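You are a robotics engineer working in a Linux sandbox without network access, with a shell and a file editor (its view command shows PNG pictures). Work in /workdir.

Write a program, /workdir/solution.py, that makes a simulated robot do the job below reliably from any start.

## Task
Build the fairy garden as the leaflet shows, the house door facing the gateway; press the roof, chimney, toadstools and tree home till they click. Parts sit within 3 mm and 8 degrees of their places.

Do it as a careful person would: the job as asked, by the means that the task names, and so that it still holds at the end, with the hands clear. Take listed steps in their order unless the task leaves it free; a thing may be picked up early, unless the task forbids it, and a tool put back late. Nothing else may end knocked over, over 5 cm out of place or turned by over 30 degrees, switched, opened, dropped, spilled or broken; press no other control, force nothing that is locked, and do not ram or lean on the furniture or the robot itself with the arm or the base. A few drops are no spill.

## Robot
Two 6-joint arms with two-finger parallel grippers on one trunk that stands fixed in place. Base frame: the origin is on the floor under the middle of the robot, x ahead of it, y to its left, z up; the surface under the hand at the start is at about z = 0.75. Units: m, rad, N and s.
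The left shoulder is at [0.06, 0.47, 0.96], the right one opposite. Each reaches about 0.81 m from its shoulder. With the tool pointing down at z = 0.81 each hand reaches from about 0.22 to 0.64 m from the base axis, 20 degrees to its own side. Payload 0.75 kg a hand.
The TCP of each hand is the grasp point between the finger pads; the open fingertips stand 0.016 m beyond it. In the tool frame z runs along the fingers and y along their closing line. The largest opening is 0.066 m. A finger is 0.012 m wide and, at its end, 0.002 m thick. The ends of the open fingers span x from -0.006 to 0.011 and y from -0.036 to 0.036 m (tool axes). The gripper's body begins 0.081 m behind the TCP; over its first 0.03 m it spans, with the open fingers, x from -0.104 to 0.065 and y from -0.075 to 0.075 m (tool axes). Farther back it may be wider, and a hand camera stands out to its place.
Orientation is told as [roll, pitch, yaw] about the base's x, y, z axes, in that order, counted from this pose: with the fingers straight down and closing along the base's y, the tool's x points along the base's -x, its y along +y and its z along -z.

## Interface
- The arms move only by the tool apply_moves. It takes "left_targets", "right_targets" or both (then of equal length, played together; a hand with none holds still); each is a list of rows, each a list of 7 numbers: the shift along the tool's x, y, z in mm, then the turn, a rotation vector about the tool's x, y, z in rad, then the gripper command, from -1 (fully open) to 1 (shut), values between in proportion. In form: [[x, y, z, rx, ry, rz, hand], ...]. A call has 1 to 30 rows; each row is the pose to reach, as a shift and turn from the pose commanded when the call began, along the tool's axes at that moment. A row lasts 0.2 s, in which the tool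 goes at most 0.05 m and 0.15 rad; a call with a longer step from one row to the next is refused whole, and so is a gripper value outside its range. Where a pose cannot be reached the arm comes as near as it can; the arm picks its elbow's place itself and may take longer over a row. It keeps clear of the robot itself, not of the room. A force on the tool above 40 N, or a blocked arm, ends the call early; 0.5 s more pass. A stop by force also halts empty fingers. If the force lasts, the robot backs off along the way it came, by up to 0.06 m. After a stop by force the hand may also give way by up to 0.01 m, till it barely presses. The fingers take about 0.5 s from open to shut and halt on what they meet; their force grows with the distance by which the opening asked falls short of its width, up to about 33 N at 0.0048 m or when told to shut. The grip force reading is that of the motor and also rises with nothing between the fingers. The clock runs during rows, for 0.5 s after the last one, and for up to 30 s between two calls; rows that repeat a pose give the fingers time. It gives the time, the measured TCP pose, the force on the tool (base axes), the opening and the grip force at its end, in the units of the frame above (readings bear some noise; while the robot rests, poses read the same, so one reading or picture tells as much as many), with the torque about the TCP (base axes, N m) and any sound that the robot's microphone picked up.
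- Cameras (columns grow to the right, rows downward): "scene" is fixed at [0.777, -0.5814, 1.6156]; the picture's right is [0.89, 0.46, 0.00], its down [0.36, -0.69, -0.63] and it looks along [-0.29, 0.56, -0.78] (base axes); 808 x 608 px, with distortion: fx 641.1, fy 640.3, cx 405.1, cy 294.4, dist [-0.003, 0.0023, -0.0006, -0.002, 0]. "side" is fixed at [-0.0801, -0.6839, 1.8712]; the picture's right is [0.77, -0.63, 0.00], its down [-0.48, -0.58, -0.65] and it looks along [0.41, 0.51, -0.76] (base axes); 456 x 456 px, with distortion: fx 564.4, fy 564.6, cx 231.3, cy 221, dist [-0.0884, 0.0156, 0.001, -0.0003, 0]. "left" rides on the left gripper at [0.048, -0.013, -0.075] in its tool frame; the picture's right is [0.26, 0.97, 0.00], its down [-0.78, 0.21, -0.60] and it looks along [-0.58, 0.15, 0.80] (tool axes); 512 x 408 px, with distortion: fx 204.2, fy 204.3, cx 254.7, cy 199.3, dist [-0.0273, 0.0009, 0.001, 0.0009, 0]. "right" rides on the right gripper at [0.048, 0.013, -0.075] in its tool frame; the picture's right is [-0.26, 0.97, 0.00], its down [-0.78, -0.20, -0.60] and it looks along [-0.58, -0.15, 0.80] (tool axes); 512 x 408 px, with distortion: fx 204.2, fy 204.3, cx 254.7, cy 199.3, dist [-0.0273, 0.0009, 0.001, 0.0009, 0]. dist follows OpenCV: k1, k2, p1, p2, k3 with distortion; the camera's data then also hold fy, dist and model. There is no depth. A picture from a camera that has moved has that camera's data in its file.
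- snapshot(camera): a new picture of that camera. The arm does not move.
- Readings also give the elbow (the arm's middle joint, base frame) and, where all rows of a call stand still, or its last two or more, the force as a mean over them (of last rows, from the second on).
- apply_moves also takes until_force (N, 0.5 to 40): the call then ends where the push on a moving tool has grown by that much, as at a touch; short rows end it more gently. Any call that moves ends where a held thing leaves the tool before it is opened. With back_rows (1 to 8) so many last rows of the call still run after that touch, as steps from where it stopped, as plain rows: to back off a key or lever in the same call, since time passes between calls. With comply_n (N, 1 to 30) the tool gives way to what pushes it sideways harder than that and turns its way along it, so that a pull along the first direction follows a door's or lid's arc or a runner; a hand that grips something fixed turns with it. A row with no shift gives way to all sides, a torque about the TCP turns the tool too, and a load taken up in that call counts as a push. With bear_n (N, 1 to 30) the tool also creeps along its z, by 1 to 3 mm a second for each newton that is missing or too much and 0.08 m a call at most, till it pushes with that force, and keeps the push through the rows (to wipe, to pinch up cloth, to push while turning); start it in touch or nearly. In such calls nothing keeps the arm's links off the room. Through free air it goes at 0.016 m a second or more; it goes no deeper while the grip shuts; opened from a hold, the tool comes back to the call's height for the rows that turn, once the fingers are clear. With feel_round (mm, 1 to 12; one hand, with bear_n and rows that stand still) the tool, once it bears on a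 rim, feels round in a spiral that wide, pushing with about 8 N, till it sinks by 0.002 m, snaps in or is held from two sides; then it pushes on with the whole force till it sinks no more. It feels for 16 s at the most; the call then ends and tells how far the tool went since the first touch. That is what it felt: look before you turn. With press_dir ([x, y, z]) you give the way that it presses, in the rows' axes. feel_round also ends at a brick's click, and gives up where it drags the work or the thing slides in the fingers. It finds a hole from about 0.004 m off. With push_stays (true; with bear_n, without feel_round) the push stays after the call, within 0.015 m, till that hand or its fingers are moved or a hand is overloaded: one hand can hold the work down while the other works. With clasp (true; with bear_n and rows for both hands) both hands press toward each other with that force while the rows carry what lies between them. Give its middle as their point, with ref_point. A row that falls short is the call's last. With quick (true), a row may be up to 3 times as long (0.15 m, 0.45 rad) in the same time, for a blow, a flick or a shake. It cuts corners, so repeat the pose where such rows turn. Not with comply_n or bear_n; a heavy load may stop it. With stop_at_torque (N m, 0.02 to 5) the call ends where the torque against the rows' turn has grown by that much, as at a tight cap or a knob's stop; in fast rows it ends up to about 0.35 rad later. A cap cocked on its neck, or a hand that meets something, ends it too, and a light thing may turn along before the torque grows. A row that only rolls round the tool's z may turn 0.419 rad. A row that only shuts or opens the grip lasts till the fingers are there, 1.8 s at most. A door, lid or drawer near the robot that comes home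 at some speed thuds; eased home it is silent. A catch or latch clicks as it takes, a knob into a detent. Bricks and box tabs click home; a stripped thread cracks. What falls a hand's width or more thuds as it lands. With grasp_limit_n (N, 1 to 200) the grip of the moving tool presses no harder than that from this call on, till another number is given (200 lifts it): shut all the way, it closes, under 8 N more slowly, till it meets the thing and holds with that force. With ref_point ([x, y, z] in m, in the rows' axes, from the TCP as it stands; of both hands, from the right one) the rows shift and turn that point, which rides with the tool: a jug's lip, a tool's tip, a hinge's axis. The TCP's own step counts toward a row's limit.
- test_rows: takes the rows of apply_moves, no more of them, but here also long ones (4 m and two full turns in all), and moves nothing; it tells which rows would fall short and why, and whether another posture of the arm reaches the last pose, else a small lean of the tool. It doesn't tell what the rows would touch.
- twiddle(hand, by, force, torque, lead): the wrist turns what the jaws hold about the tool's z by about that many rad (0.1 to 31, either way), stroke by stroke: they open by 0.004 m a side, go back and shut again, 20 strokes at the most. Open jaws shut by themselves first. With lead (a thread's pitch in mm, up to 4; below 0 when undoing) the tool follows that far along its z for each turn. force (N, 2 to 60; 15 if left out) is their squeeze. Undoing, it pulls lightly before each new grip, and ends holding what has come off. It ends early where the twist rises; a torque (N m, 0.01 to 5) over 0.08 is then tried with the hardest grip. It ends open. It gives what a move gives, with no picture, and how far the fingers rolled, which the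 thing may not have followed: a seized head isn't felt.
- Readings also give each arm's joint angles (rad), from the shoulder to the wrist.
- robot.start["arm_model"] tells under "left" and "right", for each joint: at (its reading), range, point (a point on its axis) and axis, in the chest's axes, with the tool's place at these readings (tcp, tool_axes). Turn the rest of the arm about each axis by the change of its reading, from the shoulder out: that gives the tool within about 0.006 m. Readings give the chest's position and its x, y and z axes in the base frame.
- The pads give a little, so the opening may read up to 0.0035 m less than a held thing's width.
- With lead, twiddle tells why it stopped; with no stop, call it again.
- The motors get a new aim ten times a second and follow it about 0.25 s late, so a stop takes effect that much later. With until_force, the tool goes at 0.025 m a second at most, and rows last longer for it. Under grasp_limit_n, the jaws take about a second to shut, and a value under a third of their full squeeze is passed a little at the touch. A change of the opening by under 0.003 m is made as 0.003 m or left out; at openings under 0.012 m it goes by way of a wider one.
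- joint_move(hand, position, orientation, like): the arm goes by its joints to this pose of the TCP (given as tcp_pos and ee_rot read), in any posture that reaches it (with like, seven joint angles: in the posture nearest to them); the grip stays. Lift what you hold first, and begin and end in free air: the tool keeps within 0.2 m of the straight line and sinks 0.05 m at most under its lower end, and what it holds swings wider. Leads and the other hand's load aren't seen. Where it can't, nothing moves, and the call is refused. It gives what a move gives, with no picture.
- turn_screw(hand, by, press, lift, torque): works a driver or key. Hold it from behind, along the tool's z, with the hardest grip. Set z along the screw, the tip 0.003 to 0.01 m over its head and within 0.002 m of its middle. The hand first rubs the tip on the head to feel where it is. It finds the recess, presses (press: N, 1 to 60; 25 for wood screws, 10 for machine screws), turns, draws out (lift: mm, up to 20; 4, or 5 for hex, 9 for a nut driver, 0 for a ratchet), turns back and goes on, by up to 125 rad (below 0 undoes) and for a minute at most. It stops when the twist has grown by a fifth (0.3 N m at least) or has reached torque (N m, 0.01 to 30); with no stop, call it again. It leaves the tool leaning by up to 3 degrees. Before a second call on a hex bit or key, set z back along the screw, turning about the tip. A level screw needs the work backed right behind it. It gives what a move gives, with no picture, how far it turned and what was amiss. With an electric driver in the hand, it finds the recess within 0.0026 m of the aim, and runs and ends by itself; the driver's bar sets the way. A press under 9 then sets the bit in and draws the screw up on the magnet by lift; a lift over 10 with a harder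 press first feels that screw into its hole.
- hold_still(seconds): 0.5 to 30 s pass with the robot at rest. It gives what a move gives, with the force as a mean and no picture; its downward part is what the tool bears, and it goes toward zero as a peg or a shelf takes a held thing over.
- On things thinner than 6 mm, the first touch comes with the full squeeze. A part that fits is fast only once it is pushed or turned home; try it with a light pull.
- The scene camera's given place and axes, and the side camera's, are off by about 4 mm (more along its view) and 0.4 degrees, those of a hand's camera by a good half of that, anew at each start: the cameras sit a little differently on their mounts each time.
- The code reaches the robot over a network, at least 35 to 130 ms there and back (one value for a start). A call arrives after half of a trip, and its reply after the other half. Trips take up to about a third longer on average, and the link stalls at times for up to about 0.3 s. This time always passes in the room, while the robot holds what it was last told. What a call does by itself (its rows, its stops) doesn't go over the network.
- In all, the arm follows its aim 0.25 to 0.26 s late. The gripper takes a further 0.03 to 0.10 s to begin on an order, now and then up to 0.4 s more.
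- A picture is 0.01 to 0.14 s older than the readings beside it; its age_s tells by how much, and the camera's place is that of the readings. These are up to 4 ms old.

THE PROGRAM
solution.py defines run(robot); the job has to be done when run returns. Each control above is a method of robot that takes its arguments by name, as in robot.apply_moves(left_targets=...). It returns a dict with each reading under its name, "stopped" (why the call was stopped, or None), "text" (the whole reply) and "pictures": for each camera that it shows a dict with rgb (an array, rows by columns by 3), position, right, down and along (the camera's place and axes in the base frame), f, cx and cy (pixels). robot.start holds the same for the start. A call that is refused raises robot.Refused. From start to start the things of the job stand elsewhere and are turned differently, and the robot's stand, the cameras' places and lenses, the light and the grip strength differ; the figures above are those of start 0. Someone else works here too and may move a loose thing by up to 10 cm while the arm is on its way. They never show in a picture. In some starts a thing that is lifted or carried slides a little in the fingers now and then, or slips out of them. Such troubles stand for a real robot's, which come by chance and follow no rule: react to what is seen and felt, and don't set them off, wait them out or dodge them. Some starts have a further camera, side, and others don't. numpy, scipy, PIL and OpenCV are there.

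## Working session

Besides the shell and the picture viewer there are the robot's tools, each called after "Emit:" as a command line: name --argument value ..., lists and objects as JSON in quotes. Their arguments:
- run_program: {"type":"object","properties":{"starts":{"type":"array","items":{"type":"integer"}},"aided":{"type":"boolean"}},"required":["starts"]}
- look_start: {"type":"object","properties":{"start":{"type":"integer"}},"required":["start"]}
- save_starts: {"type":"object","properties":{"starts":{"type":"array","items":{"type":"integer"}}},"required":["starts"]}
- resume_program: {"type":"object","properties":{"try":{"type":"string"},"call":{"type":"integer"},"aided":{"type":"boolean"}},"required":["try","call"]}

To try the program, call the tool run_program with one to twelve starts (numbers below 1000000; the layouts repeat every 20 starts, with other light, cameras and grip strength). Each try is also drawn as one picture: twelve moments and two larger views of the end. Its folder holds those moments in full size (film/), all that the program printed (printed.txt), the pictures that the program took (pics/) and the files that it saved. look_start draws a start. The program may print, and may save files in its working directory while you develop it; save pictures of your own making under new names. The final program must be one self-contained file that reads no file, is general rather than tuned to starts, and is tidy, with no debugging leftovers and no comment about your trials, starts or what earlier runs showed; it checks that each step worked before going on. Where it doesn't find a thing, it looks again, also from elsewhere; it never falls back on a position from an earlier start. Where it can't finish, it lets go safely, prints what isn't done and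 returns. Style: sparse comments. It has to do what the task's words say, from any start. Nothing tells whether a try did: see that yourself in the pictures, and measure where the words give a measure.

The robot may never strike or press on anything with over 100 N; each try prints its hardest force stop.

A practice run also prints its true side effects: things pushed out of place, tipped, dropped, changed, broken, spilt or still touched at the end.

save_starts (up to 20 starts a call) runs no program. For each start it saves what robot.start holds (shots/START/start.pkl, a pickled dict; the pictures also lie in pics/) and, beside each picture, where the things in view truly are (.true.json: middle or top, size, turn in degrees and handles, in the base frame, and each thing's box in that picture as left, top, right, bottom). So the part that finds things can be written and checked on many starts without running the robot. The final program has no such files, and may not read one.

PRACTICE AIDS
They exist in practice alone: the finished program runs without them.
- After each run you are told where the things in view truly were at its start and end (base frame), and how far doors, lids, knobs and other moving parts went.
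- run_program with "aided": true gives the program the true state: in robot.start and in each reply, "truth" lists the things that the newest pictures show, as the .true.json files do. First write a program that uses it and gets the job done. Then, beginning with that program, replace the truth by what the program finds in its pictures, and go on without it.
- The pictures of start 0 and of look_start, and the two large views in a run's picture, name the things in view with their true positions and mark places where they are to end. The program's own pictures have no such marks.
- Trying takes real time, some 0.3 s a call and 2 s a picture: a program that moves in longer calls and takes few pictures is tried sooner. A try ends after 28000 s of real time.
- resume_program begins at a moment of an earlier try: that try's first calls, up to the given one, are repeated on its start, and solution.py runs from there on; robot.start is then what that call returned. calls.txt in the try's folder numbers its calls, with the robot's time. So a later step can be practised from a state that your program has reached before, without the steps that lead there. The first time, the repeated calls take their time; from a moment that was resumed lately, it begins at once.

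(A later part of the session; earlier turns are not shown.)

Emit:
run_program --starts '[157,158,159,160,161,162,163,164,165,166,167,168]' --aided true

```text
start 157: the program ran to its end; ended at 1319 s after 937 calls; force stops 0; side effects: none; picture: runs/038_start157/film.png
truly, at the start (base frame, m): garden saucer middle [0.514, 0.035, 0.767], turned 179.0 degrees; pot house middle [0.568, -0.349, 0.777], turned 99.0 degrees; round stepping stone middle [0.556, -0.165, 0.758], turned -118.0 degrees; square stepping stone middle [0.461, -0.23, 0.758], turned 153.0 degrees; three-sided stepping stone middle [0.3, -0.007, 0.758], turned 101.0 degrees; little flower pot middle [0.4, -0.341, 0.769], turned 139.0 degrees; fence panel middle [0.45, 0.34, 0.78], turned -90.0 degrees; fence panel middle [0.495, 0.34, 0.78], turned -90.0 degrees; fence panel middle [0.54, 0.34, 0.78], turned -90.0 degrees; garden gateway middle [0.585, 0.34, 0.798], turned -90.0 degrees; house roof middle [0.713, -0.328, 0.768], turned -76.0 degrees; chimney middle [0.672, 0.272, 0.756], turned 81.0 degrees; tall stalk middle [0.476, 0.396, 0.757], turned -171.0 degrees; red toadstool cap middle [0.287, -0.088, 0.76], turned -118.0 degrees; short stalk middle [0.604, 0.205, 0.757], turned 78.0 degrees; orange toadstool cap middle [0.396, -0.17, 0.759], turned -89.0 degrees
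truly, at the end (base frame, m): garden saucer middle [0.369, 0.013, 0.767], turned -179.0 degrees; pot house middle [0.396, -0.045, 0.798], turned -173.0 degrees; round stepping stone middle [0.393, 0.011, 0.779], turned -100.0 degrees; square stepping stone middle [0.39, 0.048, 0.779], turned -88.0 degrees; three-sided stepping stone middle [0.371, 0.079, 0.779], turned -59.0 degrees; little flower pot middle [0.322, 0.038, 0.79], turned 96.0 degrees; fence panel middle [0.3, 0.086, 0.79], turned -136.0 degrees; fence panel middle [0.27, 0.033, 0.79], turned -101.0 degrees; fence panel middle [0.442, 0.082, 0.79], turned -46.0 degrees; garden gateway middle [0.364, 0.11, 0.808], turned -178.0 degrees; house roof middle [0.396, -0.045, 0.837], turned 3.0 degrees; chimney middle [0.396, -0.045, 0.861], turned 154.0 degrees; tall stalk middle [0.329, -0.059, 0.799], turned -135.0 degrees; red toadstool cap middle [0.329, -0.059, 0.83], turned -21.0 degrees; short stalk middle [0.288, -0.021, 0.79], turned 51.0 degrees; orange toadstool cap middle [0.288, -0.021, 0.811], turned 123.0 degrees

start 158: the program ran to its end; ended at 1483 s after 1059 calls; force stops 0; side effects: none; picture: runs/038_start158/film.png
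truly, at the start (base frame, m): garden saucer middle [0.537, 0.062, 0.767], turned -90.0 degrees; pot house middle [0.553, -0.261, 0.777], turned 55.0 degrees; round stepping stone middle [0.309, -0.311, 0.758], turned 6.0 degrees; square stepping stone middle [0.317, 0.031, 0.758], turned -111.0 degrees; three-sided stepping stone middle [0.356, -0.075, 0.758], turned -82.0 degrees; little flower pot middle [0.556, -0.387, 0.769], turned -36.0 degrees; fence panel middle [0.437, 0.422, 0.78], turned -113.0 degrees; fence panel middle [0.478, 0.404, 0.78], turned -113.0 degrees; fence panel middle [0.52, 0.386, 0.78], turned -113.0 degrees; garden gateway middle [0.561, 0.369, 0.798], turned -113.0 degrees; house roof middle [0.667, -0.154, 0.77], turned -93.0 degrees; chimney middle [0.632, 0.322, 0.756], turned -95.0 degrees; tall stalk middle [0.374, 0.175, 0.757], turned -111.0 degrees; red toadstool cap middle [0.408, -0.148, 0.76], turned -18.0 degrees; short stalk middle [0.703, 0.272, 0.757], turned -70.0 degrees; orange toadstool cap middle [0.525, -0.121, 0.759], turned 134.0 degrees
truly, at the end (base frame, m): garden saucer middle [0.354, 0.025, 0.767], turned -87.0 degrees; pot house middle [0.41, 0.054, 0.798], turned -83.0 degrees; round stepping stone middle [0.354, 0.05, 0.779], turned 86.0 degrees; square stepping stone middle [0.318, 0.045, 0.779], turned 3.0 degrees; three-sided stepping stone middle [0.286, 0.025, 0.779], turned 32.0 degrees; little flower pot middle [0.329, -0.022, 0.79], turned 41.0 degrees; fence panel middle [0.282, -0.047, 0.79], turned 134.0 degrees; fence panel middle [0.336, -0.074, 0.79], turned 170.0 degrees; fence panel middle [0.282, 0.096, 0.79], turned 45.0 degrees; garden gateway middle [0.257, 0.018, 0.808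], turned -87.0 degrees; house roof middle [0.41, 0.054, 0.837], turned 16.0 degrees; chimney middle [0.41, 0.054, 0.861], turned 66.0 degrees; tall stalk middle [0.426, -0.013, 0.799], turned 170.0 degrees; red toadstool cap middle [0.426, -0.013, 0.83], turned -45.0 degrees; short stalk middle [0.39, -0.055, 0.79], turned -178.0 degrees; orange toadstool cap middle [0.39, -0.055, 0.811], turned 138.0 degrees

start 159: the program ran to its end; ended at 1581 s after 1056 calls; force stops 0; side effects: none; picture: runs/038_start159/film.png
truly, at the start (base frame, m): garden saucer middle [0.545, 0.09, 0.767], turned -90.0 degrees; pot house middle [0.287, -0.289, 0.777], turned -25.0 degrees; round stepping stone middle [0.639, -0.179, 0.758], turned 17.0 degrees; square stepping stone middle [0.576, -0.174, 0.758], turned 131.0 degrees; three-sided stepping stone middle [0.393, -0.086, 0.758], turned 45.0 degrees; little flower pot middle [0.563, -0.228, 0.769], turned 116.0 degrees; fence panel middle [0.43, 0.434, 0.78], turned -88.0 degrees; fence panel middle [0.475, 0.436, 0.78], turned -88.0 degrees; fence panel middle [0.52, 0.437, 0.78], turned -88.0 degrees; garden gateway middle [0.565, 0.439, 0.798], turned -88.0 degrees; house roof middle [0.46, -0.15, 0.768], turned -8.0 degrees; chimney middle [0.704, 0.176, 0.756], turned -13.0 degrees; tall stalk middle [0.364, 0.109, 0.757], turned 148.0 degrees; red toadstool cap middle [0.287, 0.002, 0.76], turned -11.0 degrees; short stalk middle [0.375, 0.018, 0.757], turned -47.0 degrees; orange toadstool cap middle [0.464, -0.077, 0.759], turned -147.0 degrees
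truly, at the end (base frame, m): garden saucer middle [0.354, 0.014, 0.767], turned -92.0 degrees; pot house middle [0.413, 0.037, 0.798], turned -89.0 degrees; round stepping stone middle [0.357, 0.039, 0.779], turned 104.0 degrees; square stepping stone middle [0.321, 0.038, 0.779], turned 89.0 degrees; three-sided stepping stone middle [0.286, 0.02, 0.779], turned 27.0 degrees; little flower pot middle [0.325, -0.03, 0.79], turned 8.0 degrees; fence panel middle [0.277, -0.051, 0.79], turned -50.0 degrees; fence panel middle [0.327, -0.083, 0.79], turned -15.0 degrees; fence panel middle [0.289, 0.091, 0.79], turned 40.0 degrees; garden gateway middle [0.257, 0.016, 0.808], turned -92.0 degrees; house roof middle [0.413, 0.037, 0.837], turned 68.0 degrees; chimney middle [0.413, 0.037, 0.861], turned 121.0 degrees; tall stalk middle [0.422, -0.03, 0.799], turned 166.0 degrees; red toadstool cap middle [0.422, -0.03, 0.83], turned -42.0 degrees; short stalk middle [0.383, -0.069, 0.79], turned -75.0 degrees; orange toadstool cap middle [0.383, -0.069, 0.811], turned 166.0 degrees

start 160: the program ran to its end; ended at 1476 s after 1022 calls; force stops 0; side effects: none; picture: runs/038_start160/film.png
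truly, at the start (base frame, m): garden saucer middle [0.539, 0.013, 0.767], turned -94.0 degrees; pot house middle [0.506, -0.404, 0.777], turned -88.0 degrees; round stepping stone middle [0.436, -0.342, 0.758], turned 97.0 degrees; square stepping stone middle [0.556, -0.168, 0.758], turned -123.0 degrees; three-sided stepping stone middle [0.507, -0.161, 0.758], turned 79.0 degrees; little flower pot middle [0.708, -0.285, 0.769], turned 154.0 degrees; fence panel middle [0.422, 0.335, 0.78], turned -93.0 degrees; fence panel middle [0.467, 0.333, 0.78], turned -93.0 degrees; fence panel middle [0.512, 0.331, 0.78], turned -93.0 degrees; garden gateway middle [0.557, 0.329, 0.798], turned -93.0 degrees; house roof middle [0.426, -0.239, 0.768], turned 21.0 degrees; chimney middle [0.354, 0.378, 0.756], turned 162.0 degrees; tall stalk middle [0.626, 0.196, 0.757], turned 53.0 degrees; red toadstool cap middle [0.358, -0.066, 0.76], turned -125.0 degrees; short stalk middle [0.628, 0.397, 0.757], turned -4.0 degrees; orange toadstool cap middle [0.268, -0.263, 0.759], turned -140.0 degrees
truly, at the end (base frame, m): garden saucer middle [0.36, 0.01, 0.767], turned -98.0 degrees; pot house middle [0.421, 0.027, 0.798], turned -96.0 degrees; round stepping stone middle [0.365, 0.035, 0.779], turned -76.0 degrees; square stepping stone middle [0.329, 0.036, 0.779], turned -8.0 degrees; three-sided stepping stone middle [0.291, 0.016, 0.779], turned 141.0 degrees; little flower pot middle [0.327, -0.031, 0.79], turned 131.0 degrees; fence panel middle [0.276, -0.046, 0.79], turned -56.0 degrees; fence panel middle [0.323, -0.084, 0.79], turned -21.0 degrees; fence panel middle [0.304, 0.094, 0.79], turned -147.0 degrees; garden gateway middle [0.263, 0.022, 0.808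], turned -99.0 degrees; house roof middle [0.421, 0.027, 0.837], turned -104.0 degrees; chimney middle [0.421, 0.027, 0.861], turned -141.0 degrees; tall stalk middle [0.423, -0.042, 0.799], turned 20.0 degrees; red toadstool cap middle [0.423, -0.042, 0.83], turned -122.0 degrees; short stalk middle [0.379, -0.076, 0.79], turned 131.0 degrees; orange toadstool cap middle [0.379, -0.076, 0.811], turned -148.0 degrees

start 161: the program ran to its end; ended at 1253 s after 878 calls; force stops 0; side effects: none; picture: runs/038_start161/film.png
truly, at the start (base frame, m): garden saucer middle [0.366, 0.008, 0.767], turned 179.0 degrees; pot house middle [0.617, -0.259, 0.777], turned 76.0 degrees; round stepping stone middle [0.518, -0.163, 0.758], turned -68.0 degrees; square stepping stone middle [0.344, 0.173, 0.758], turned -131.0 degrees; three-sided stepping stone middle [0.325, -0.312, 0.758], turned -96.0 degrees; little flower pot middle [0.742, -0.253, 0.769], turned -139.0 degrees; fence panel middle [0.452, 0.365, 0.78], turned -92.0 degrees; fence panel middle [0.497, 0.363, 0.78], turned -92.0 degrees; fence panel middle [0.542, 0.362, 0.78], turned -92.0 degrees; garden gateway middle [0.587, 0.36, 0.798], turned -92.0 degrees; house roof middle [0.579, -0.055, 0.773], turned 65.0 degrees; chimney middle [0.506, 0.451, 0.756], turned 57.0 degrees; tall stalk middle [0.663, 0.282, 0.757], turned -15.0 degrees; red toadstool cap middle [0.414, -0.182, 0.76], turned 136.0 degrees; short stalk middle [0.371, 0.38, 0.757], turned -162.0 degrees; orange toadstool cap middle [0.656, -0.396, 0.759], turned 147.0 degrees
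truly, at the end (base frame, m): garden saucer middle [0.366, 0.008, 0.767], turned 179.0 degrees; pot house middle [0.39, -0.05, 0.798], turned -177.0 degrees; round stepping stone middle [0.391, 0.005, 0.779], turned -83.0 degrees; square stepping stone middle [0.389, 0.041, 0.779], turned 179.0 degrees; three-sided stepping stone middle [0.368, 0.07, 0.779], turned 179.0 degrees; little flower pot middle [0.321, 0.036, 0.79], turned -169.0 degrees; fence panel middle [0.299, 0.085, 0.79], turned -139.0 degrees; fence panel middle [0.268, 0.033, 0.79], turned -104.0 degrees; fence panel middle [0.442, 0.074, 0.79], turned 131.0 degrees; garden gateway middle [0.366, 0.105, 0.808], turned 179.0 degrees; house roof middle [0.39, -0.05, 0.837], turned 129.0 degrees; chimney middle [0.39, -0.05, 0.861], turned 60.0 degrees; tall stalk middle [0.322, -0.061, 0.799], turned 43.0 degrees; red toadstool cap middle [0.322, -0.061, 0.83], turned 134.0 degrees; short stalk middle [0.283, -0.022, 0.79], turned 90.0 degrees; orange toadstool cap middle [0.283, -0.022, 0.811], turned 144.0 degrees

start 162: the program ran to its end; ended at 1536 s after 1041 calls; force stops 0; side effects: none; picture: runs/038_start162/film.png
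truly, at the start (base frame, m): garden saucer middle [0.545, 0.04, 0.767], turned -90.0 degrees; pot house middle [0.39, -0.376, 0.777], turned 60.0 degrees; round stepping stone middle [0.403, -0.165, 0.758], turned -168.0 degrees; square stepping stone middle [0.471, -0.336, 0.758], turned -114.0 degrees; three-sided stepping stone middle [0.374, -0.112, 0.758], turned 67.0 degrees; little flower pot middle [0.632, -0.289, 0.769], turned -145.0 degrees; fence panel middle [0.45, 0.34, 0.78], turned -90.0 degrees; fence panel middle [0.495, 0.34, 0.78], turned -90.0 degrees; fence panel middle [0.54, 0.34, 0.78], turned -90.0 degrees; garden gateway middle [0.585, 0.34, 0.798], turned -90.0 degrees; house roof middle [0.613, -0.146, 0.771], turned 2.0 degrees; chimney middle [0.638, 0.206, 0.756], turned -124.0 degrees; tall stalk middle [0.379, 0.17, 0.757], turned 103.0 degrees; red toadstool cap middle [0.435, -0.239, 0.76], turned -95.0 degrees; short stalk middle [0.592, 0.416, 0.757], turned 179.0 degrees; orange toadstool cap middle [0.492, -0.217, 0.759], turned 163.0 degrees
truly, at the end (base frame, m): garden saucer middle [0.355, 0.057, 0.767], turned -86.0 degrees; pot house middle [0.411, 0.085, 0.798], turned -83.0 degrees; round stepping stone middle [0.355, 0.082, 0.779], turned 151.0 degrees; square stepping stone middle [0.319, 0.077, 0.779], turned 3.0 degrees; three-sided stepping stone middle [0.287, 0.048, 0.779], turned 154.0 degrees; little flower pot middle [0.331, 0.011, 0.79], turned -141.0 degrees; fence panel middle [0.284, -0.015, 0.79], turned -44.0 degrees; fence panel middle [0.338, -0.043, 0.79], turned -9.0 degrees; fence panel middle [0.283, 0.128, 0.79], turned -134.0 degrees; garden gateway middle [0.258, 0.049, 0.808], turned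 -87.0 degrees; house roof middle [0.411, 0.085, 0.837], turned 43.0 degrees; chimney middle [0.411, 0.085, 0.861], turned -98.0 degrees; tall stalk middle [0.427, 0.019, 0.799], turned -116.0 degrees; red toadstool cap middle [0.427, 0.019, 0.83], turned -137.0 degrees; short stalk middle [0.392, -0.023, 0.79], turned -177.0 degrees; orange toadstool cap middle [0.392, -0.023, 0.811], turned 106.0 degrees

start 163: the program ran to its end; ended at 1209 s after 806 calls; force stops 0; side effects: none; picture: runs/038_start163/film.png
truly, at the start (base frame, m): garden saucer middle [0.422, 0.027, 0.767], turned 179.0 degrees; pot house middle [0.635, -0.353, 0.777], turned -107.0 degrees; round stepping stone middle [0.451, -0.4, 0.758], turned -108.0 degrees; square stepping stone middle [0.692, -0.265, 0.758], turned -166.0 degrees; three-sided stepping stone middle [0.582, -0.115, 0.758], turned -72.0 degrees; little flower pot middle [0.422, -0.145, 0.769], turned -88.0 degrees; fence panel middle [0.443, 0.366, 0.78], turned -92.0 degrees; fence panel middle [0.488, 0.364, 0.78], turned -92.0 degrees; fence panel middle [0.533, 0.363, 0.78], turned -92.0 degrees; garden gateway middle [0.578, 0.362, 0.798], turned -92.0 degrees; house roof middle [0.451, -0.262, 0.768], turned -73.0 degrees; chimney middle [0.384, 0.378, 0.756], turned -92.0 degrees; tall stalk middle [0.685, 0.312, 0.757], turned -143.0 degrees; red toadstool cap middle [0.334, -0.158, 0.76], turned 133.0 degrees; short stalk middle [0.646, 0.059, 0.757], turned 121.0 degrees; orange toadstool cap middle [0.336, -0.234, 0.759], turned 90.0 degrees
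truly, at the end (base frame, m): garden saucer middle [0.356, 0.015, 0.767], turned 178.0 degrees; pot house middle [0.378, -0.043, 0.798], turned -179.0 degrees; round stepping stone middle [0.381, 0.013, 0.779], turned 24.0 degrees; square stepping stone middle [0.379, 0.049, 0.779], turned -93.0 degrees; three-sided stepping stone middle [0.355, 0.084, 0.779], turned 58.0 degrees; little flower pot middle [0.313, 0.044, 0.79], turned -120.0 degrees; fence panel middle [0.292, 0.093, 0.79], turned -140.0 degrees; fence panel middle [0.258, 0.042, 0.79], turned -106.0 degrees; fence panel middle [0.434, 0.08, 0.79], turned 129.0 degrees; garden gateway middle [0.358, 0.113, 0.808], turned 178.0 degrees; house roof middle [0.378, -0.043, 0.837], turned 168.0 degrees; chimney middle [0.378, -0.043, 0.861], turned 33.0 degrees; tall stalk middle [0.311, -0.053, 0.799], turned 103.0 degrees; red toadstool cap middle [0.311, -0.053, 0.83], turned 174.0 degrees; short stalk middle [0.273, -0.013, 0.79], turned 125.0 degrees; orange toadstool cap middle [0.273, -0.013, 0.811], turned 118.0 degrees

start 164: the program ran to its end; ended at 1315 s after 988 calls; force stops 0; side effects: none; picture: runs/038_start164/film.png
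truly, at the start (base frame, m): garden saucer middle [0.578, 0.046, 0.767], turned -91.0 degrees; pot house middle [0.592, -0.295, 0.777], turned 40.0 degrees; round stepping stone middle [0.481, -0.398, 0.758], turned -4.0 degrees; square stepping stone middle [0.58, -0.384, 0.758], turned -108.0 degrees; three-sided stepping stone middle [0.414, -0.181, 0.758], turned 111.0 degrees; little flower pot middle [0.543, -0.143, 0.769], turned 106.0 degrees; fence panel middle [0.368, 0.349, 0.78], turned -96.0 degrees; fence panel middle [0.413, 0.344, 0.78], turned -96.0 degrees; fence panel middle [0.458, 0.339, 0.78], turned -96.0 degrees; garden gateway middle [0.502, 0.335, 0.798], turned -96.0 degrees; house roof middle [0.359, -0.05, 0.768], turned 178.0 degrees; chimney middle [0.367, 0.091, 0.756], turned 105.0 degrees; tall stalk middle [0.7, 0.31, 0.757], turned -26.0 degrees; red toadstool cap middle [0.313, -0.197, 0.76], turned -154.0 degrees; short stalk middle [0.34, 0.419, 0.757], turned 99.0 degrees; orange toadstool cap middle [0.469, -0.19, 0.759], turned 37.0 degrees
truly, at the end (base frame, m): garden saucer middle [0.36, 0.021, 0.767], turned -91.0 degrees; pot house middle [0.419, 0.045, 0.798], turned -85.0 degrees; round stepping stone middle [0.362, 0.046, 0.779], turned 131.0 degrees; square stepping stone middle [0.326, 0.043, 0.779], turned -1.0 degrees; three-sided stepping stone middle [0.291, 0.018, 0.779], turned 149.0 degrees; little flower pot middle [0.331, -0.023, 0.79], turned -39.0 degrees; fence panel middle [0.283, -0.045, 0.79], turned -48.0 degrees; fence panel middle [0.335, -0.076, 0.79], turned -14.0 degrees; fence panel middle [0.294, 0.097, 0.79], turned -139.0 degrees; garden gateway middle [0.263, 0.021, 0.808],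 turned -91.0 degrees; house roof middle [0.419, 0.045, 0.837], turned -74.0 degrees; chimney middle [0.419, 0.045, 0.861], turned -162.0 degrees; tall stalk middle [0.429, -0.022, 0.799], turned -177.0 degrees; red toadstool cap middle [0.429, -0.022, 0.83], turned 131.0 degrees; short stalk middle [0.39, -0.061, 0.79], turned -28.0 degrees; orange toadstool cap middle [0.39, -0.061, 0.811], turned 52.0 degrees

start 165: the program ran to its end; ended at 1292 s after 891 calls; force stops 0; side effects: none; picture: runs/038_start165/film.png
truly, at the start (base frame, m): garden saucer middle [0.545, 0.09, 0.767], turned -90.0 degrees; pot house middle [0.715, -0.307, 0.777], turned -48.0 degrees; round stepping stone middle [0.383, -0.226, 0.758], turned -165.0 degrees; square stepping stone middle [0.492, -0.107, 0.758], turned -6.0 degrees; three-sided stepping stone middle [0.512, -0.238, 0.758], turned 20.0 degrees; little flower pot middle [0.584, -0.175, 0.769], turned -87.0 degrees; fence panel middle [0.424, 0.398, 0.78], turned -79.0 degrees; fence panel middle [0.468, 0.407, 0.78], turned -79.0 degrees; fence panel middle [0.513, 0.415, 0.78], turned -79.0 degrees; garden gateway middle [0.557, 0.423, 0.798], turned -79.0 degrees; house roof middle [0.662, -0.2, 0.768], turned -161.0 degrees; chimney middle [0.392, 0.459, 0.757], turned 124.0 degrees; tall stalk middle [0.368, 0.023, 0.757], turned 55.0 degrees; red toadstool cap middle [0.554, -0.103, 0.76], turned -68.0 degrees; short stalk middle [0.486, 0.242, 0.757], turned 146.0 degrees; orange toadstool cap middle [0.423, -0.131, 0.759], turned -52.0 degrees
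truly, at the end (base frame, m): garden saucer middle [0.357, 0.02, 0.767], turned -93.0 degrees; pot house middle [0.416, 0.042, 0.798], turned -88.0 degrees; round stepping stone middle [0.361, 0.045, 0.779], turned 132.0 degrees; square stepping stone middle [0.325, 0.044, 0.779], turned -92.0 degrees; three-sided stepping stone middle [0.289, 0.027, 0.779], turned 27.0 degrees; little flower pot middle [0.328, -0.024, 0.79], turned 48.0 degrees; fence panel middle [0.279, -0.044, 0.79], turned -50.0 degrees; fence panel middle [0.33, -0.077, 0.79], turned -16.0 degrees; fence panel middle [0.293, 0.098, 0.79], turned -140.0 degrees; garden gateway middle [0.26, 0.023, 0.808], turned -93.0 degrees; house roof middle [0.416, 0.042, 0.837], turned -114.0 degrees; chimney middle [0.416, 0.042, 0.861], turned -116.0 degrees; tall stalk middle [0.425, -0.025, 0.799], turned -77.0 degrees; red toadstool cap middle [0.425, -0.025, 0.83], turned -10.0 degrees; short stalk middle [0.385, -0.063, 0.79], turned 150.0 degrees; orange toadstool cap middle [0.385, -0.063, 0.811], turned -175.0 degrees

start 166: the program ran to its end; ended at 1163 s after 804 calls; force stops 0; side effects: none; picture: runs/038_start166/film.png
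truly, at the start (base frame, m): garden saucer middle [0.541, 0.053, 0.767], turned -92.0 degrees; pot house middle [0.621, -0.237, 0.777], turned -85.0 degrees; round stepping stone middle [0.735, -0.29, 0.758], turned 21.0 degrees; square stepping stone middle [0.426, -0.228, 0.758], turned 105.0 degrees; three-sided stepping stone middle [0.397, -0.137, 0.758], turned -64.0 degrees; little flower pot middle [0.334, -0.068, 0.769], turned -14.0 degrees; fence panel middle [0.392, 0.347, 0.78], turned -88.0 degrees; fence panel middle [0.437, 0.348, 0.78], turned -88.0 degrees; fence panel middle [0.482, 0.35, 0.78], turned -88.0 degrees; garden gateway middle [0.527, 0.351, 0.798], turned -88.0 degrees; house roof middle [0.648, -0.131, 0.773], turned 135.0 degrees; chimney middle [0.691, 0.277, 0.756], turned -68.0 degrees; tall stalk middle [0.5, 0.435, 0.757], turned -34.0 degrees; red toadstool cap middle [0.411, -0.321, 0.76], turned 135.0 degrees; short stalk middle [0.345, 0.084, 0.757], turned -33.0 degrees; orange toadstool cap middle [0.515, -0.26, 0.759], turned 77.0 degrees
truly, at the end (base frame, m): garden saucer middle [0.349, 0.012, 0.767], turned -94.0 degrees; pot house middle [0.408, 0.034, 0.798], turned -91.0 degrees; round stepping stone middle [0.352, 0.037, 0.779], turned 109.0 degrees; square stepping stone middle [0.316, 0.036, 0.779], turned 87.0 degrees; three-sided stepping stone middle [0.281, 0.02, 0.779], turned 27.0 degrees; little flower pot middle [0.319, -0.031, 0.79], turned 165.0 degrees; fence panel middle [0.269, -0.05, 0.79], turned -51.0 degrees; fence panel middle [0.319, -0.085, 0.79], turned -17.0 degrees; fence panel middle [0.285, 0.092, 0.79], turned -142.0 degrees; garden gateway middle [0.251, 0.016, 0.808],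 turned -93.0 degrees; house roof middle [0.408, 0.034, 0.837], turned 62.0 degrees; chimney middle [0.408, 0.034, 0.861], turned 45.0 degrees; tall stalk middle [0.416, -0.034, 0.799], turned 176.0 degrees; red toadstool cap middle [0.416, -0.034, 0.83], turned -108.0 degrees; short stalk middle [0.376, -0.071, 0.79], turned 149.0 degrees; orange toadstool cap middle [0.376, -0.071, 0.811], turned 14.0 degrees

start 167: the program ran to its end; ended at 1293 s after 929 calls; force stops 0; side effects: none; picture: runs/038_start167/film.png
truly, at the start (base frame, m): garden saucer middle [0.556, 0.056, 0.767], turned -91.0 degrees; pot house middle [0.73, -0.238, 0.777], turned -10.0 degrees; round stepping stone middle [0.343, -0.174, 0.758], turned -155.0 degrees; square stepping stone middle [0.427, -0.115, 0.758], turned -125.0 degrees; three-sided stepping stone middle [0.341, -0.024, 0.758], turned -78.0 degrees; little flower pot middle [0.273, -0.043, 0.769], turned 77.0 degrees; fence panel middle [0.468, 0.336, 0.78], turned -93.0 degrees; fence panel middle [0.513, 0.334, 0.78], turned -93.0 degrees; fence panel middle [0.558, 0.331, 0.78], turned -93.0 degrees; garden gateway middle [0.603, 0.329, 0.798], turned -93.0 degrees; house roof middle [0.537, -0.226, 0.777], turned -60.0 degrees; chimney middle [0.469, 0.433, 0.756], turned 54.0 degrees; tall stalk middle [0.343, 0.144, 0.757], turned -73.0 degrees; red toadstool cap middle [0.338, -0.297, 0.76], turned -15.0 degrees; short stalk middle [0.376, 0.25, 0.757], turned -174.0 degrees; orange toadstool cap middle [0.641, -0.282, 0.759], turned 38.0 degrees
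truly, at the end (base frame, m): garden saucer middle [0.355, 0.04, 0.767], turned -95.0 degrees; pot house middle [0.415, 0.061, 0.798], turned -90.0 degrees; round stepping stone middle [0.359, 0.065, 0.779], turned 140.0 degrees; square stepping stone middle [0.323, 0.065, 0.779], turned 86.0 degrees; three-sided stepping stone middle [0.287, 0.051, 0.779], turned 25.0 degrees; little flower pot middle [0.324, -0.003, 0.79], turned -92.0 degrees; fence panel middle [0.275, -0.02, 0.79], turned -53.0 degrees; fence panel middle [0.324, -0.056, 0.79], turned -18.0 degrees; fence panel middle [0.294, 0.121, 0.79], turned 37.0 degrees; garden gateway middle [0.258, 0.047, 0.808], turned -95.0 degrees; house roof middle [0.415, 0.061, 0.837], turned 44.0 degrees; chimney middle [0.415, 0.061, 0.861], turned -164.0 degrees; tall stalk middle [0.421, -0.007, 0.799], turned -155.0 degrees; red toadstool cap middle [0.421, -0.007, 0.83], turned 100.0 degrees; short stalk middle [0.38, -0.044, 0.79], turned 156.0 degrees; orange toadstool cap middle [0.38, -0.044, 0.811], turned 18.0 degrees

start 168: the program ran to its end; ended at 1374 s after 936 calls; force stops 0; side effects: none; picture: runs/038_start168/film.png
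truly, at the start (base frame, m): garden saucer middle [0.545, 0.09, 0.767], turned -90.0 degrees; pot house middle [0.567, -0.245, 0.777], turned 136.0 degrees; round stepping stone middle [0.353, -0.082, 0.758], turned -157.0 degrees; square stepping stone middle [0.463, -0.314, 0.758], turned -70.0 degrees; three-sided stepping stone middle [0.451, -0.104, 0.758], turned 13.0 degrees; little flower pot middle [0.344, -0.156, 0.769], turned -83.0 degrees; fence panel middle [0.49, 0.39, 0.78], turned -93.0 degrees; fence panel middle [0.535, 0.388, 0.78], turned -93.0 degrees; fence panel middle [0.58, 0.385, 0.78], turned -93.0 degrees; garden gateway middle [0.625, 0.383, 0.798], turned -93.0 degrees; house roof middle [0.545, -0.116, 0.768], turned -101.0 degrees; chimney middle [0.397, 0.086, 0.756], turned 112.0 degrees; tall stalk middle [0.394, 0.154, 0.757], turned -41.0 degrees; red toadstool cap middle [0.433, -0.242, 0.76], turned 40.0 degrees; short stalk middle [0.424, 0.253, 0.757], turned 2.0 degrees; orange toadstool cap middle [0.679, -0.301, 0.759], turned -139.0 degrees
truly, at the end (base frame, m): garden saucer middle [0.35, 0.06, 0.767], turned -87.0 degrees; pot house middle [0.408, 0.088, 0.798], turned -85.0 degrees; round stepping stone middle [0.351, 0.085, 0.779], turned -24.0 degrees; square stepping stone middle [0.315, 0.081, 0.779], turned 93.0 degrees; three-sided stepping stone middle [0.288, 0.056, 0.779], turned -87.0 degrees; little flower pot middle [0.325, 0.013, 0.79], turned 10.0 degrees; fence panel middle [0.279, -0.011, 0.79], turned 135.0 degrees; fence panel middle [0.332, -0.039, 0.79], turned -11.0 degrees; fence panel middle [0.279, 0.132, 0.79], turned 45.0 degrees; garden gateway middle [0.254, 0.054, 0.808], turned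 -87.0 degrees; house roof middle [0.408, 0.088, 0.837], turned -33.0 degrees; chimney middle [0.408, 0.088, 0.861], turned -130.0 degrees; tall stalk middle [0.422, 0.022, 0.799], turned -147.0 degrees; red toadstool cap middle [0.422, 0.022, 0.83], turned -2.0 degrees; short stalk middle [0.386, -0.02, 0.79], turned 154.0 degrees; orange toadstool cap middle [0.386, -0.02, 0.811], turned -62.0 degrees
```

```bash
cd /workdir && python dev/sm.py 038 2>&1 | cut -c1-480; grep -h CLASH runs/038*/dev.txt | cut -c1-60 | tr '\n' ';'; grep -c "meet the other" runs/038*/dev.txt | cut -d: -f2 | tr '\n' ' '; grep -h ERROR runs/03[78]*/dev.txt | head
```

```text
038_start157 begin 0  <5 a move fell short>pp, round 2, chimney p, tall stalk p, short stalk rrrrp, red cap 2,   | OK | clock 1318.50 cpu 101 MB 381
038_start158 begin 0 ppp, square 3, tri 2, house 2 p, roof !!, chimney p, tall stalk 2, short stalk p, orange cap 2, tree  <807 tree isn't between fingers>p, fence 1 3,   | OK | clock 1482.60 cpu 124 MB 325
038_start159 begin 0 ppppp, round 2, square 2, chimney p, orange cap 2, tree 0 p <783 tree has turned in fingers> <794 tree has turned in fingers> <805 tree has turned in fingers>a <829 tree has turned in fingers>, fence 1 p, ,   | OK | clock 1581.20 cpu 148 MB 323
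038_start160 begin 0  <5 a move fell short>p, round  <120 round stone has moved>H, square 2 a, house 3, roof  <375 stopped in row 5 (right hand): held thi>, tall stalk 2  <490 tall stalk isn't between fingers>p <543 stopped in row 7 (left hand): held thin>, short stalk p, red cap 2, fence 2 2,   | BAD round stone [-0. -1.] dz 0 tilt 180 yaw 22 | clock 1476.10 cpu 133 MB 324
038_start161 begin 0, square 4, roof 2, chimney p, tall stalk 2 p, short stalk p, gateway 2,   | OK | clock 1253.00 cpu 131 MB 325
038_start162 begin 0  <5 a move fell short>p, tri 2, house 3  <277 stopped in row 3 (right hand): held thi>, chimney 7 rpp, short stalk p, red cap 2,   | OK | clock 1535.60 cpu 230 MB 429
038_start163 begin 0, tall stalk p, short stalk p, fence 3 2,   | OK | clock 1209.20 cpu 112 MB 325
038_start164 begin 0 pp, house 5 p, chimney 2, tall stalk 6, short stalk p, red cap 2, tree 2,   | OK | clock 1315.30 cpu 100 MB 324
038_start165 begin 0 p, square  <179 square stone has turned in fingers>p, house  <281 house has moved>, roof !!, chimney 3, short stalk p, pot a,   | OK | clock 1291.70 cpu 136 MB 325
038_start166 begin 0 pp, tri 2, tall stalk 2,   | OK | clock 1162.50 cpu 88 MB 324
038_start167 begin 0  <5 a move fell short>ppp, round 2, square 2, house 2 p, tall stalk 3, red cap 2, orange cap 2,   | OK | clock 1293.10 cpu 98 MB 326
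038_start168 begin 0 ppp, square 2, house 2, roof 2  <369 stopped in row 5 (right hand): held thi>, tall stalk 2, short stalk 2, tree p,   | OK | clock 1373.60 cpu 111 MB 324
  13 p0   CLASH 2 True 0.02 0.02;   5 p0   CLASH 2 True 2.42 1.76;   5 p0   CLASH 0 True 2.39 1.81;  13 p0   CLASH 1 True 0.01 0.01;   5 p0   CLASH 0 True 2.39 1.79;  13 p0   CLASH 2 True 0.02 0.01;   5 p0   CLASH 2 True 2.38 1.81;   5 p0   CLASH 0 True 2.38 1.77;   5 p0   CLASH 0 True 2.39 1.78;   5 p0   CLASH 2 True 2.42 1.74;  13 p0   CLASH 2 True 0.02 0.01;   5 p0   CLASH 2 True 2.46 1.76;2 1 2 1 1 2 1 1 1 1 1 1 
```

```bash
cd /workdir && awk '$1>=105 && $1<=185' runs/038_start160/dev.txt | cut -c1-170 | head -30; echo ----; awk '$1>=745 && $1<=960' runs/038_start159/dev.txt | cut -c1-170 | grep -v press | head -48; sed -n 251,325p src/i_scout.py | grep -v "# dev"
```

```text
 110 p29  ===== round stone clock 204.00 cpu 34
 112 p30  study round stone 1.09/2 0.32/92 0.28/270
 114 p31  study round stone 1.09/1 0.04/108
 116 p32  study round stone 1.47/199 1.18/1
 118 p33  study round stone 1.25/196 0.50/224 0.29/259
 118 p33  rummage round stone 1.18 [431.6 -341.9 755.0] 176.83 1.18 [431.5 -342.0 755.1] 177.24 0.73 [444.6 135.6 758.3] 169.50
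 118 p33  direct round stone left inf left inf 0.0 right 26.8 0.1
 118 p33    wedged right -0.17 [-0.9 0.1 -1.4 -4.3 42.4 30.2] 0.02 0.04
 118 p33    via right 0 -0.17 [360.0 -330.0 750.0]
 120 p34  MISHAP the round stone has moved
 127 p35  study round stone 0.89/260 0.89/3 0.33/79
 129 p36  study round stone 1.08/1 0.27/95 0.21/294
 131 p37  study round stone 1.46/199 1.17/1
 133 p38  study round stone 1.32/196 0.76/157 0.50/222
 133 p38  rummage round stone 1.10 [431.5 -342.3 755.7] 179.16 1.10 [431.5 -342.3 755.7] 179.18 0.75 [445.4 135.8 758.1] 170.17
 133 p38  direct round stone left inf left inf 0.0 right 0.4 0.1
 133 p38    via left inf inf None
 133 p38    passing right 0.81 [516.9 -95.2 913.5]
 135 p39    aim 0.64 [-0.6 -0.7 3.2]
 145 p39  pick round stone right tilt 4.29 off [0.0 -4.1 -3.9 12.7 -5.9 -3.6] width 23.00 24.00
 150 p41    meet 0.80 123 [1.1 1.2 2.2 -39.7 2.7 11.5]
 161 p41  pick round stone left tilt 79.70 off [-0.0 1.3 1.8 0.6 -2.3 -2.1] width 22.90 24.00
 169 p43    in hand 0.75 [0.7 -0.0 1.9 -1.0 -6.4 0.1] [0.0 0.0 0.0]
 176 p45    in hand 0.76 [-1.7 0.1 5.0 -2.0 -9.2 0.1] [0.0 0.0 0.0]
 178 p45    at [0.0 0.0] [0.7 1.1 1.2 -6.0 9.2 2.5] | true-est [-0.3 -0.3 0.3] yaw 23 tilt 179 z 31.0
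 181 p45    in [0.4 0.3 1.0 -6.8 9.3 0.2] [0.0 -0.7 1.7]
 182 p45    press 4 0.90 [0.3 -0.7 6.8] 0
----
 753 p150 pick tree left tilt 10.67 off [0.6 -1.9 3.1 0.0 3.7 -3.6] width 34.00 37.60
 759 p150 put tree [1.5 -1.0 3.9 -2.5 -7.1 -0.1] [-2.9 1.7 8.7]
 764 p151 study tree 1.24/4 1.22/5 0.49/53
 764 p151 direct tree left 1.01 left 0.3 0.5 right inf 0.5
 766 p152   aim 0.48 [-0.8 -3.8 1.0]
 777 p152 pick tree left tilt 34.20 off [-0.5 0.8 -0.2 0.8 -3.7 6.3] width 11.00 12.00
 783 p154   regain 0.71 0.81 0.81 0.83 0.74 [8.3 0.5 1.1 -10.2 745.2 -5.7]
 783 p154   in hand 0.65 [-1.4 0.3 -3.7 3.9 9.5 0.0] [0.0 0.0 0.0]
 783 p154 MISHAP the tree has turned in the fingers
 791 p154   risk right 11.52 20 False
 794 p156   regain 0.66 0.62 0.73 0.74 0.65 [17.2 -2.3 2.1 47.9 515.3 -9.4]
 794 p156   in hand 0.77 [0.1 0.4 0.3 -2.2 1.6 1.3] [0.0 0.0 0.0]
 794 p156 MISHAP the tree has turned in the fingers
 805 p158   regain 0.69 0.76 0.84 0.68 0.74 [-18.1 1.2 7.1 -23.0 -451.1 9.2]
 805 p158   in hand 0.56 [3.1 -0.1 1.7 -0.9 41.6 0.7] [0.0 0.0 0.0]
 805 p158 MISHAP the tree has turned in the fingers
 813 p158   risk right 210.80 20 True
 813 p158   risk right 23.69 17 False
 816 p160   regain 0.70 0.63 0.83 0.80 0.66 [3.9 -0.3 -4.7 16.3 81.4 -2.5]
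 816 p160   in hand 0.66 [-1.6 -0.3 0.2 4.8 -14.6 -0.6] [0.0 0.0 0.0]
 823 p162   regain 0.79 0.89 0.88 0.71 0.72 [-5.5 -1.3 -2.1 20.3 -232.7 -4.8]
 823 p162   in hand 0.70 [0.3 -0.4 2.0 0.4 -12.1 0.1] [0.0 0.0 0.0]
 823 p162   again [-2.8 -1.9 -0.6 -223.7 74.8 -5.2]
 829 p164   regain 0.81 0.92 0.85 0.91 0.96 [-4.1 0.4 3.4 -32.7 -152.2 13.5]
 829 p164   in hand 0.49 [0.4 0.4 -1.6 -3.1 -4.7 -0.9] [0.0 0.0 0.0]
 829 p164 MISHAP the tree has turned in the fingers
 829 p164 ===== fence 1 clock 1230.60 cpu 112
 831 p164    # left hand out of reach, approached as far as the arm can row 2 (row 2: the arm would meet the other arm; short by 0.012 m and 0.0 rad)
 842 p164 put tree [0.3 -0.2 2.0 -2.7 -4.0 1.0] [-4.5 3.0 12.5]
 845 p164 direct fence 1 left 0.02 left 0.0 0.0 right inf 0.0
 845 p164   risk left 23.86 28 False
 848 p165   aim 0.63 [0.1 0.9 -0.3]
 859 p165 pick fence 1 left tilt 4.64 off [-1.8 -0.7 1.2 1.8 -2.9 -5.1] width 5.00 5.60
 861 p166   stays 0.74 172 3.18 [-0.7 -0.1 -0.6 -10.6 0.2 8.5]
 865 p168   in hand 0.82 [0.4 -0.2 0.4 2.0 0.4 0.9] [0.0 0.0 0.0]
 872 p170   in hand 0.80 [0.3 -0.1 0.0 1.3 7.6 2.5] [0.0 0.0 0.0]
 874 p170   at [0.0 0.0] [0.3 -0.1 0.6 -2.7 5.7 -3.1] | true-est [-0.0 -0.0 -0.8] yaw 42 tilt 1 z 30.0
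 877 p170   in [-0.0 0.7 -0.3 -0.7 6.7 -3.5] [-0.9 2.8 3.7]
 883 p172   left False 0.80 [-0.1 -0.0 0.6 -9.9 1.3 -8.9] | true-est [0.1 0.4 -0.6] yaw 42 tilt 0 z 22.0
 883 p172 ===== fence 2 clock 1306.40 cpu 114
 883 p172 direct fence 2 left 0.34 left 0.0 0.2 right inf 0.0
 886 p173   aim 0.62 [0.5 -0.2 -1.7]
 897 p173 pick fence 2 left tilt 19.67 off [0.6 -0.6 1.5 1.9 -2.8 -1.1] width 5.00 5.60
 899 p174   stays 0.70 220 2.24 [0.0 -0.6 -2.3 -2.2 4.3 7.9]
 904 p176   in hand 0.78 [0.8 0.1 1.8 0.0 5.8 2.4] [0.0 0.0 0.0]
 910 p178   in hand 0.80 [0.1 0.2 2.4 -1.7 0.7 0.6] [0.0 0.0 0.0]
 913 p178   at [0.0 0.0] [-0.0 -0.3 1.8 -1.9 0.9 -3.9] | true-est [-0.8 -0.9 0.0] yaw 77 tilt 1 z 32.0
 916 p178   in [0.2 -1.0 3.3 -3.5 0.1 -4.6] [-0.3 0.9 2.1]
        """Searches for a held part that may have turned or slid between the fingers."""
        arm, others, before = part.base, self.others(part), part.gripped
        pad, axes = arm.pose @ frame(pos=(PAD, 0, TIP - 4 * MM)), arm.pose[:3, :3]
        poses = pad @ frame(about(Y, np.radians(np.arange(-60, 61, 4)))) @ inverse(pad) @ part.pose
        paints = [likeness(tinted(view, bare(view, self.others())), part.kind.colours) for view in views]
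        found = scan(part.shape, poses, views, others, shifts(0.01, 0.00125)[:, (0, 2, 1)] @ axes.T, paints)
        fits = [self.refit(part, views, (1, 0.7, 1), (1, 2, 1), axes, pose) for pose in [part.pose] + [pose for _, pose in found[:4]]]
        ratings = [fit.score + scan(part.shape, [fit.pose], views, others, shifts(MM, MM), paints)[0][0] for fit in fits]
        if max(ratings) > ratings[0] + 0.05:
            part.settle(fits[np.argmax(ratings)].pose, arm)
            part.gripped = part.seat
        return part.gripped is not before

    def freedom(self, thing):
        """By how many degrees a loose thing's tilt and heading may be off."""
        if thing.kind in (ROOF, TREE) or thing.askew:
            return 5, 5, 5 * (thing.kind is not ROOF)
        return 0.5, 0.5, 5 if thing.kind is None or thing.kind.period(thing.pose) else 0

    def study(self, part):
        """Looks closely at a loose part, from more sides if need be, and brings it and its neighbours up to date."""
        arm, views, best = self.nearest(part.middle), [], (0, None, None)
        bearing, before = heading(part.middle - SHOULDER[arm.hand]), part.pose
        self.park(self.other(arm))
        for distance, elevation, azimuth in ((0.14, 1.2, None), (0.21, 1.3, None), (0.15, 0.85, bearing + 1), (0.15, 0.85, bearing - 1)):
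            if best[0] > PLAIN or not self.vantage(arm, part.corners[::3], distance, sloping(elevation, azimuth), [part]):
                continue
            view, others = self.look(arm), self.others(part)
            views.append(view)
            self.refresh_around(part, view)
            found = [(rating, norm(place(pose, part.shape.middle)[0] - part.middle) > 0.025, pose)
                     for rating, pose in Survey([view], others).find(part.kind, others, 3)]
            rating, moved, pose = max(found, key=lambda option: option[0] - 0.25 * option[1], default=(0, False, None))
            if rating - 0.25 * moved > max(SURE, best[0]):
                part.settle(pose)
                best = (SURE if moved else rating), pose, view
        leads = self.rummage(part, views, 2, [part.middle]) if views and best[0] < PLAIN else []
        part.askew = bool(leads) and leads[0][0] > max(SURE, best[0] + 0.12)
        if not part.askew and best[0] < SURE:
            part.lose()
            return False
        part.settle(leads[0][1] if part.askew else best[1])
        self.examine(arm, part, views[-1] if part.askew else best[2], before)
        return True

    def refresh_around(self, part, view):
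        for thing in self.known(part):
            near = norm((thing.middle - part.middle)[:2]) < thing.shape.radius + 0.08
            if near and thing.base is None and not thing.askew and (thing.kind or thing is self.rack):
                fit = self.refit(thing, [view], (5, 5, 1.5), (0.5, 0.5, self.freedom(thing)[2] if thing.kind else 1))
                if fit.score > 0.55 and fit.count > 30:
                    thing.settle(grounded(thing.shape, fit.pose))

    def examine(self, arm, part, view, before):
        """Fits a part closely, and finds out what doesn't show at a glance: a stalk's ends, the door, what the roof stands on."""
        if not part.askew:
            part.settle(self.refit(part, [view], (2, 2, 2), self.freedom(part)).pose)
            sight, lift = part.middle - view.eye, part.corners[:, 2].min() - TABLE
            part.settle(shifted(part.pose, -lift * sight / sight[2]))
        if part.kind in STALKS:
            along = part.pose[:3, 2] @ before[:3, 2]
            part.ends *= np.sign(along) * (abs(along) > 0.9)
            self.tell_ends(part, [view])
            for aside in (1.57, -1.57, 0.8):
                dislike = sloping(0.9, heading(part.pose[:3, 2]) + aside)
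                if part.ends < 0.1 and self.vantage(arm, part.corners[::3], 0.115, dislike, [part]):
                    self.tell_ends(part, [self.look(arm)])
        elif part.kind is HOUSE:
            self.find_door(arm, part, view)
        elif part.kind is ROOF:
            self.find_pedestal(arm, part)

    def tell_ends(self, stalk, views):
```

```bash
cd /workdir && cat dev/fv.py | head -30 | cut -c1-200; cd dev && OMP_NUM_THREADS=1 python fv.py 038_start159 151 164 "tree" 2>&1 | tail -3
```

```text
# sheet of logged fits: fv.py run first last [names]
from src import *
run,a,b=sys.argv[1],int(sys.argv[2]),int(sys.argv[3]); only=sys.argv[4].split(',') if len(sys.argv)>4 and sys.argv[4] else None; size=int(sys.argv[5]) if len(sys.argv)>5 else 250
SH={'saucer':SAUCER,'rack':RACK,'block':BLOCK.shape,'leaflet':LEAFLET,**{n:k.shape for n,k,*_ in STEPS}}
names=[n for n in pics(run) if n[:3]!='000']; ims=[]
for name,views,start,pose,score,count,sur in pickle.load(open(f'/workdir/runs/{run}/fits.pkl','rb')):
    for n,P in views:
        if a<=n<=b and (name in only if only else name!='saucer'):
            ims.append(overlay(View(picture(run,names[n-1]),P),[(SH[name],pose)],size,text=f'p{n} {name[:9]} {score:.2f} n{count} s{sur:.1f}'))
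print(len(ims)); save('a',grid(ims[:30],min(len(ims),1500//size)))
80
```

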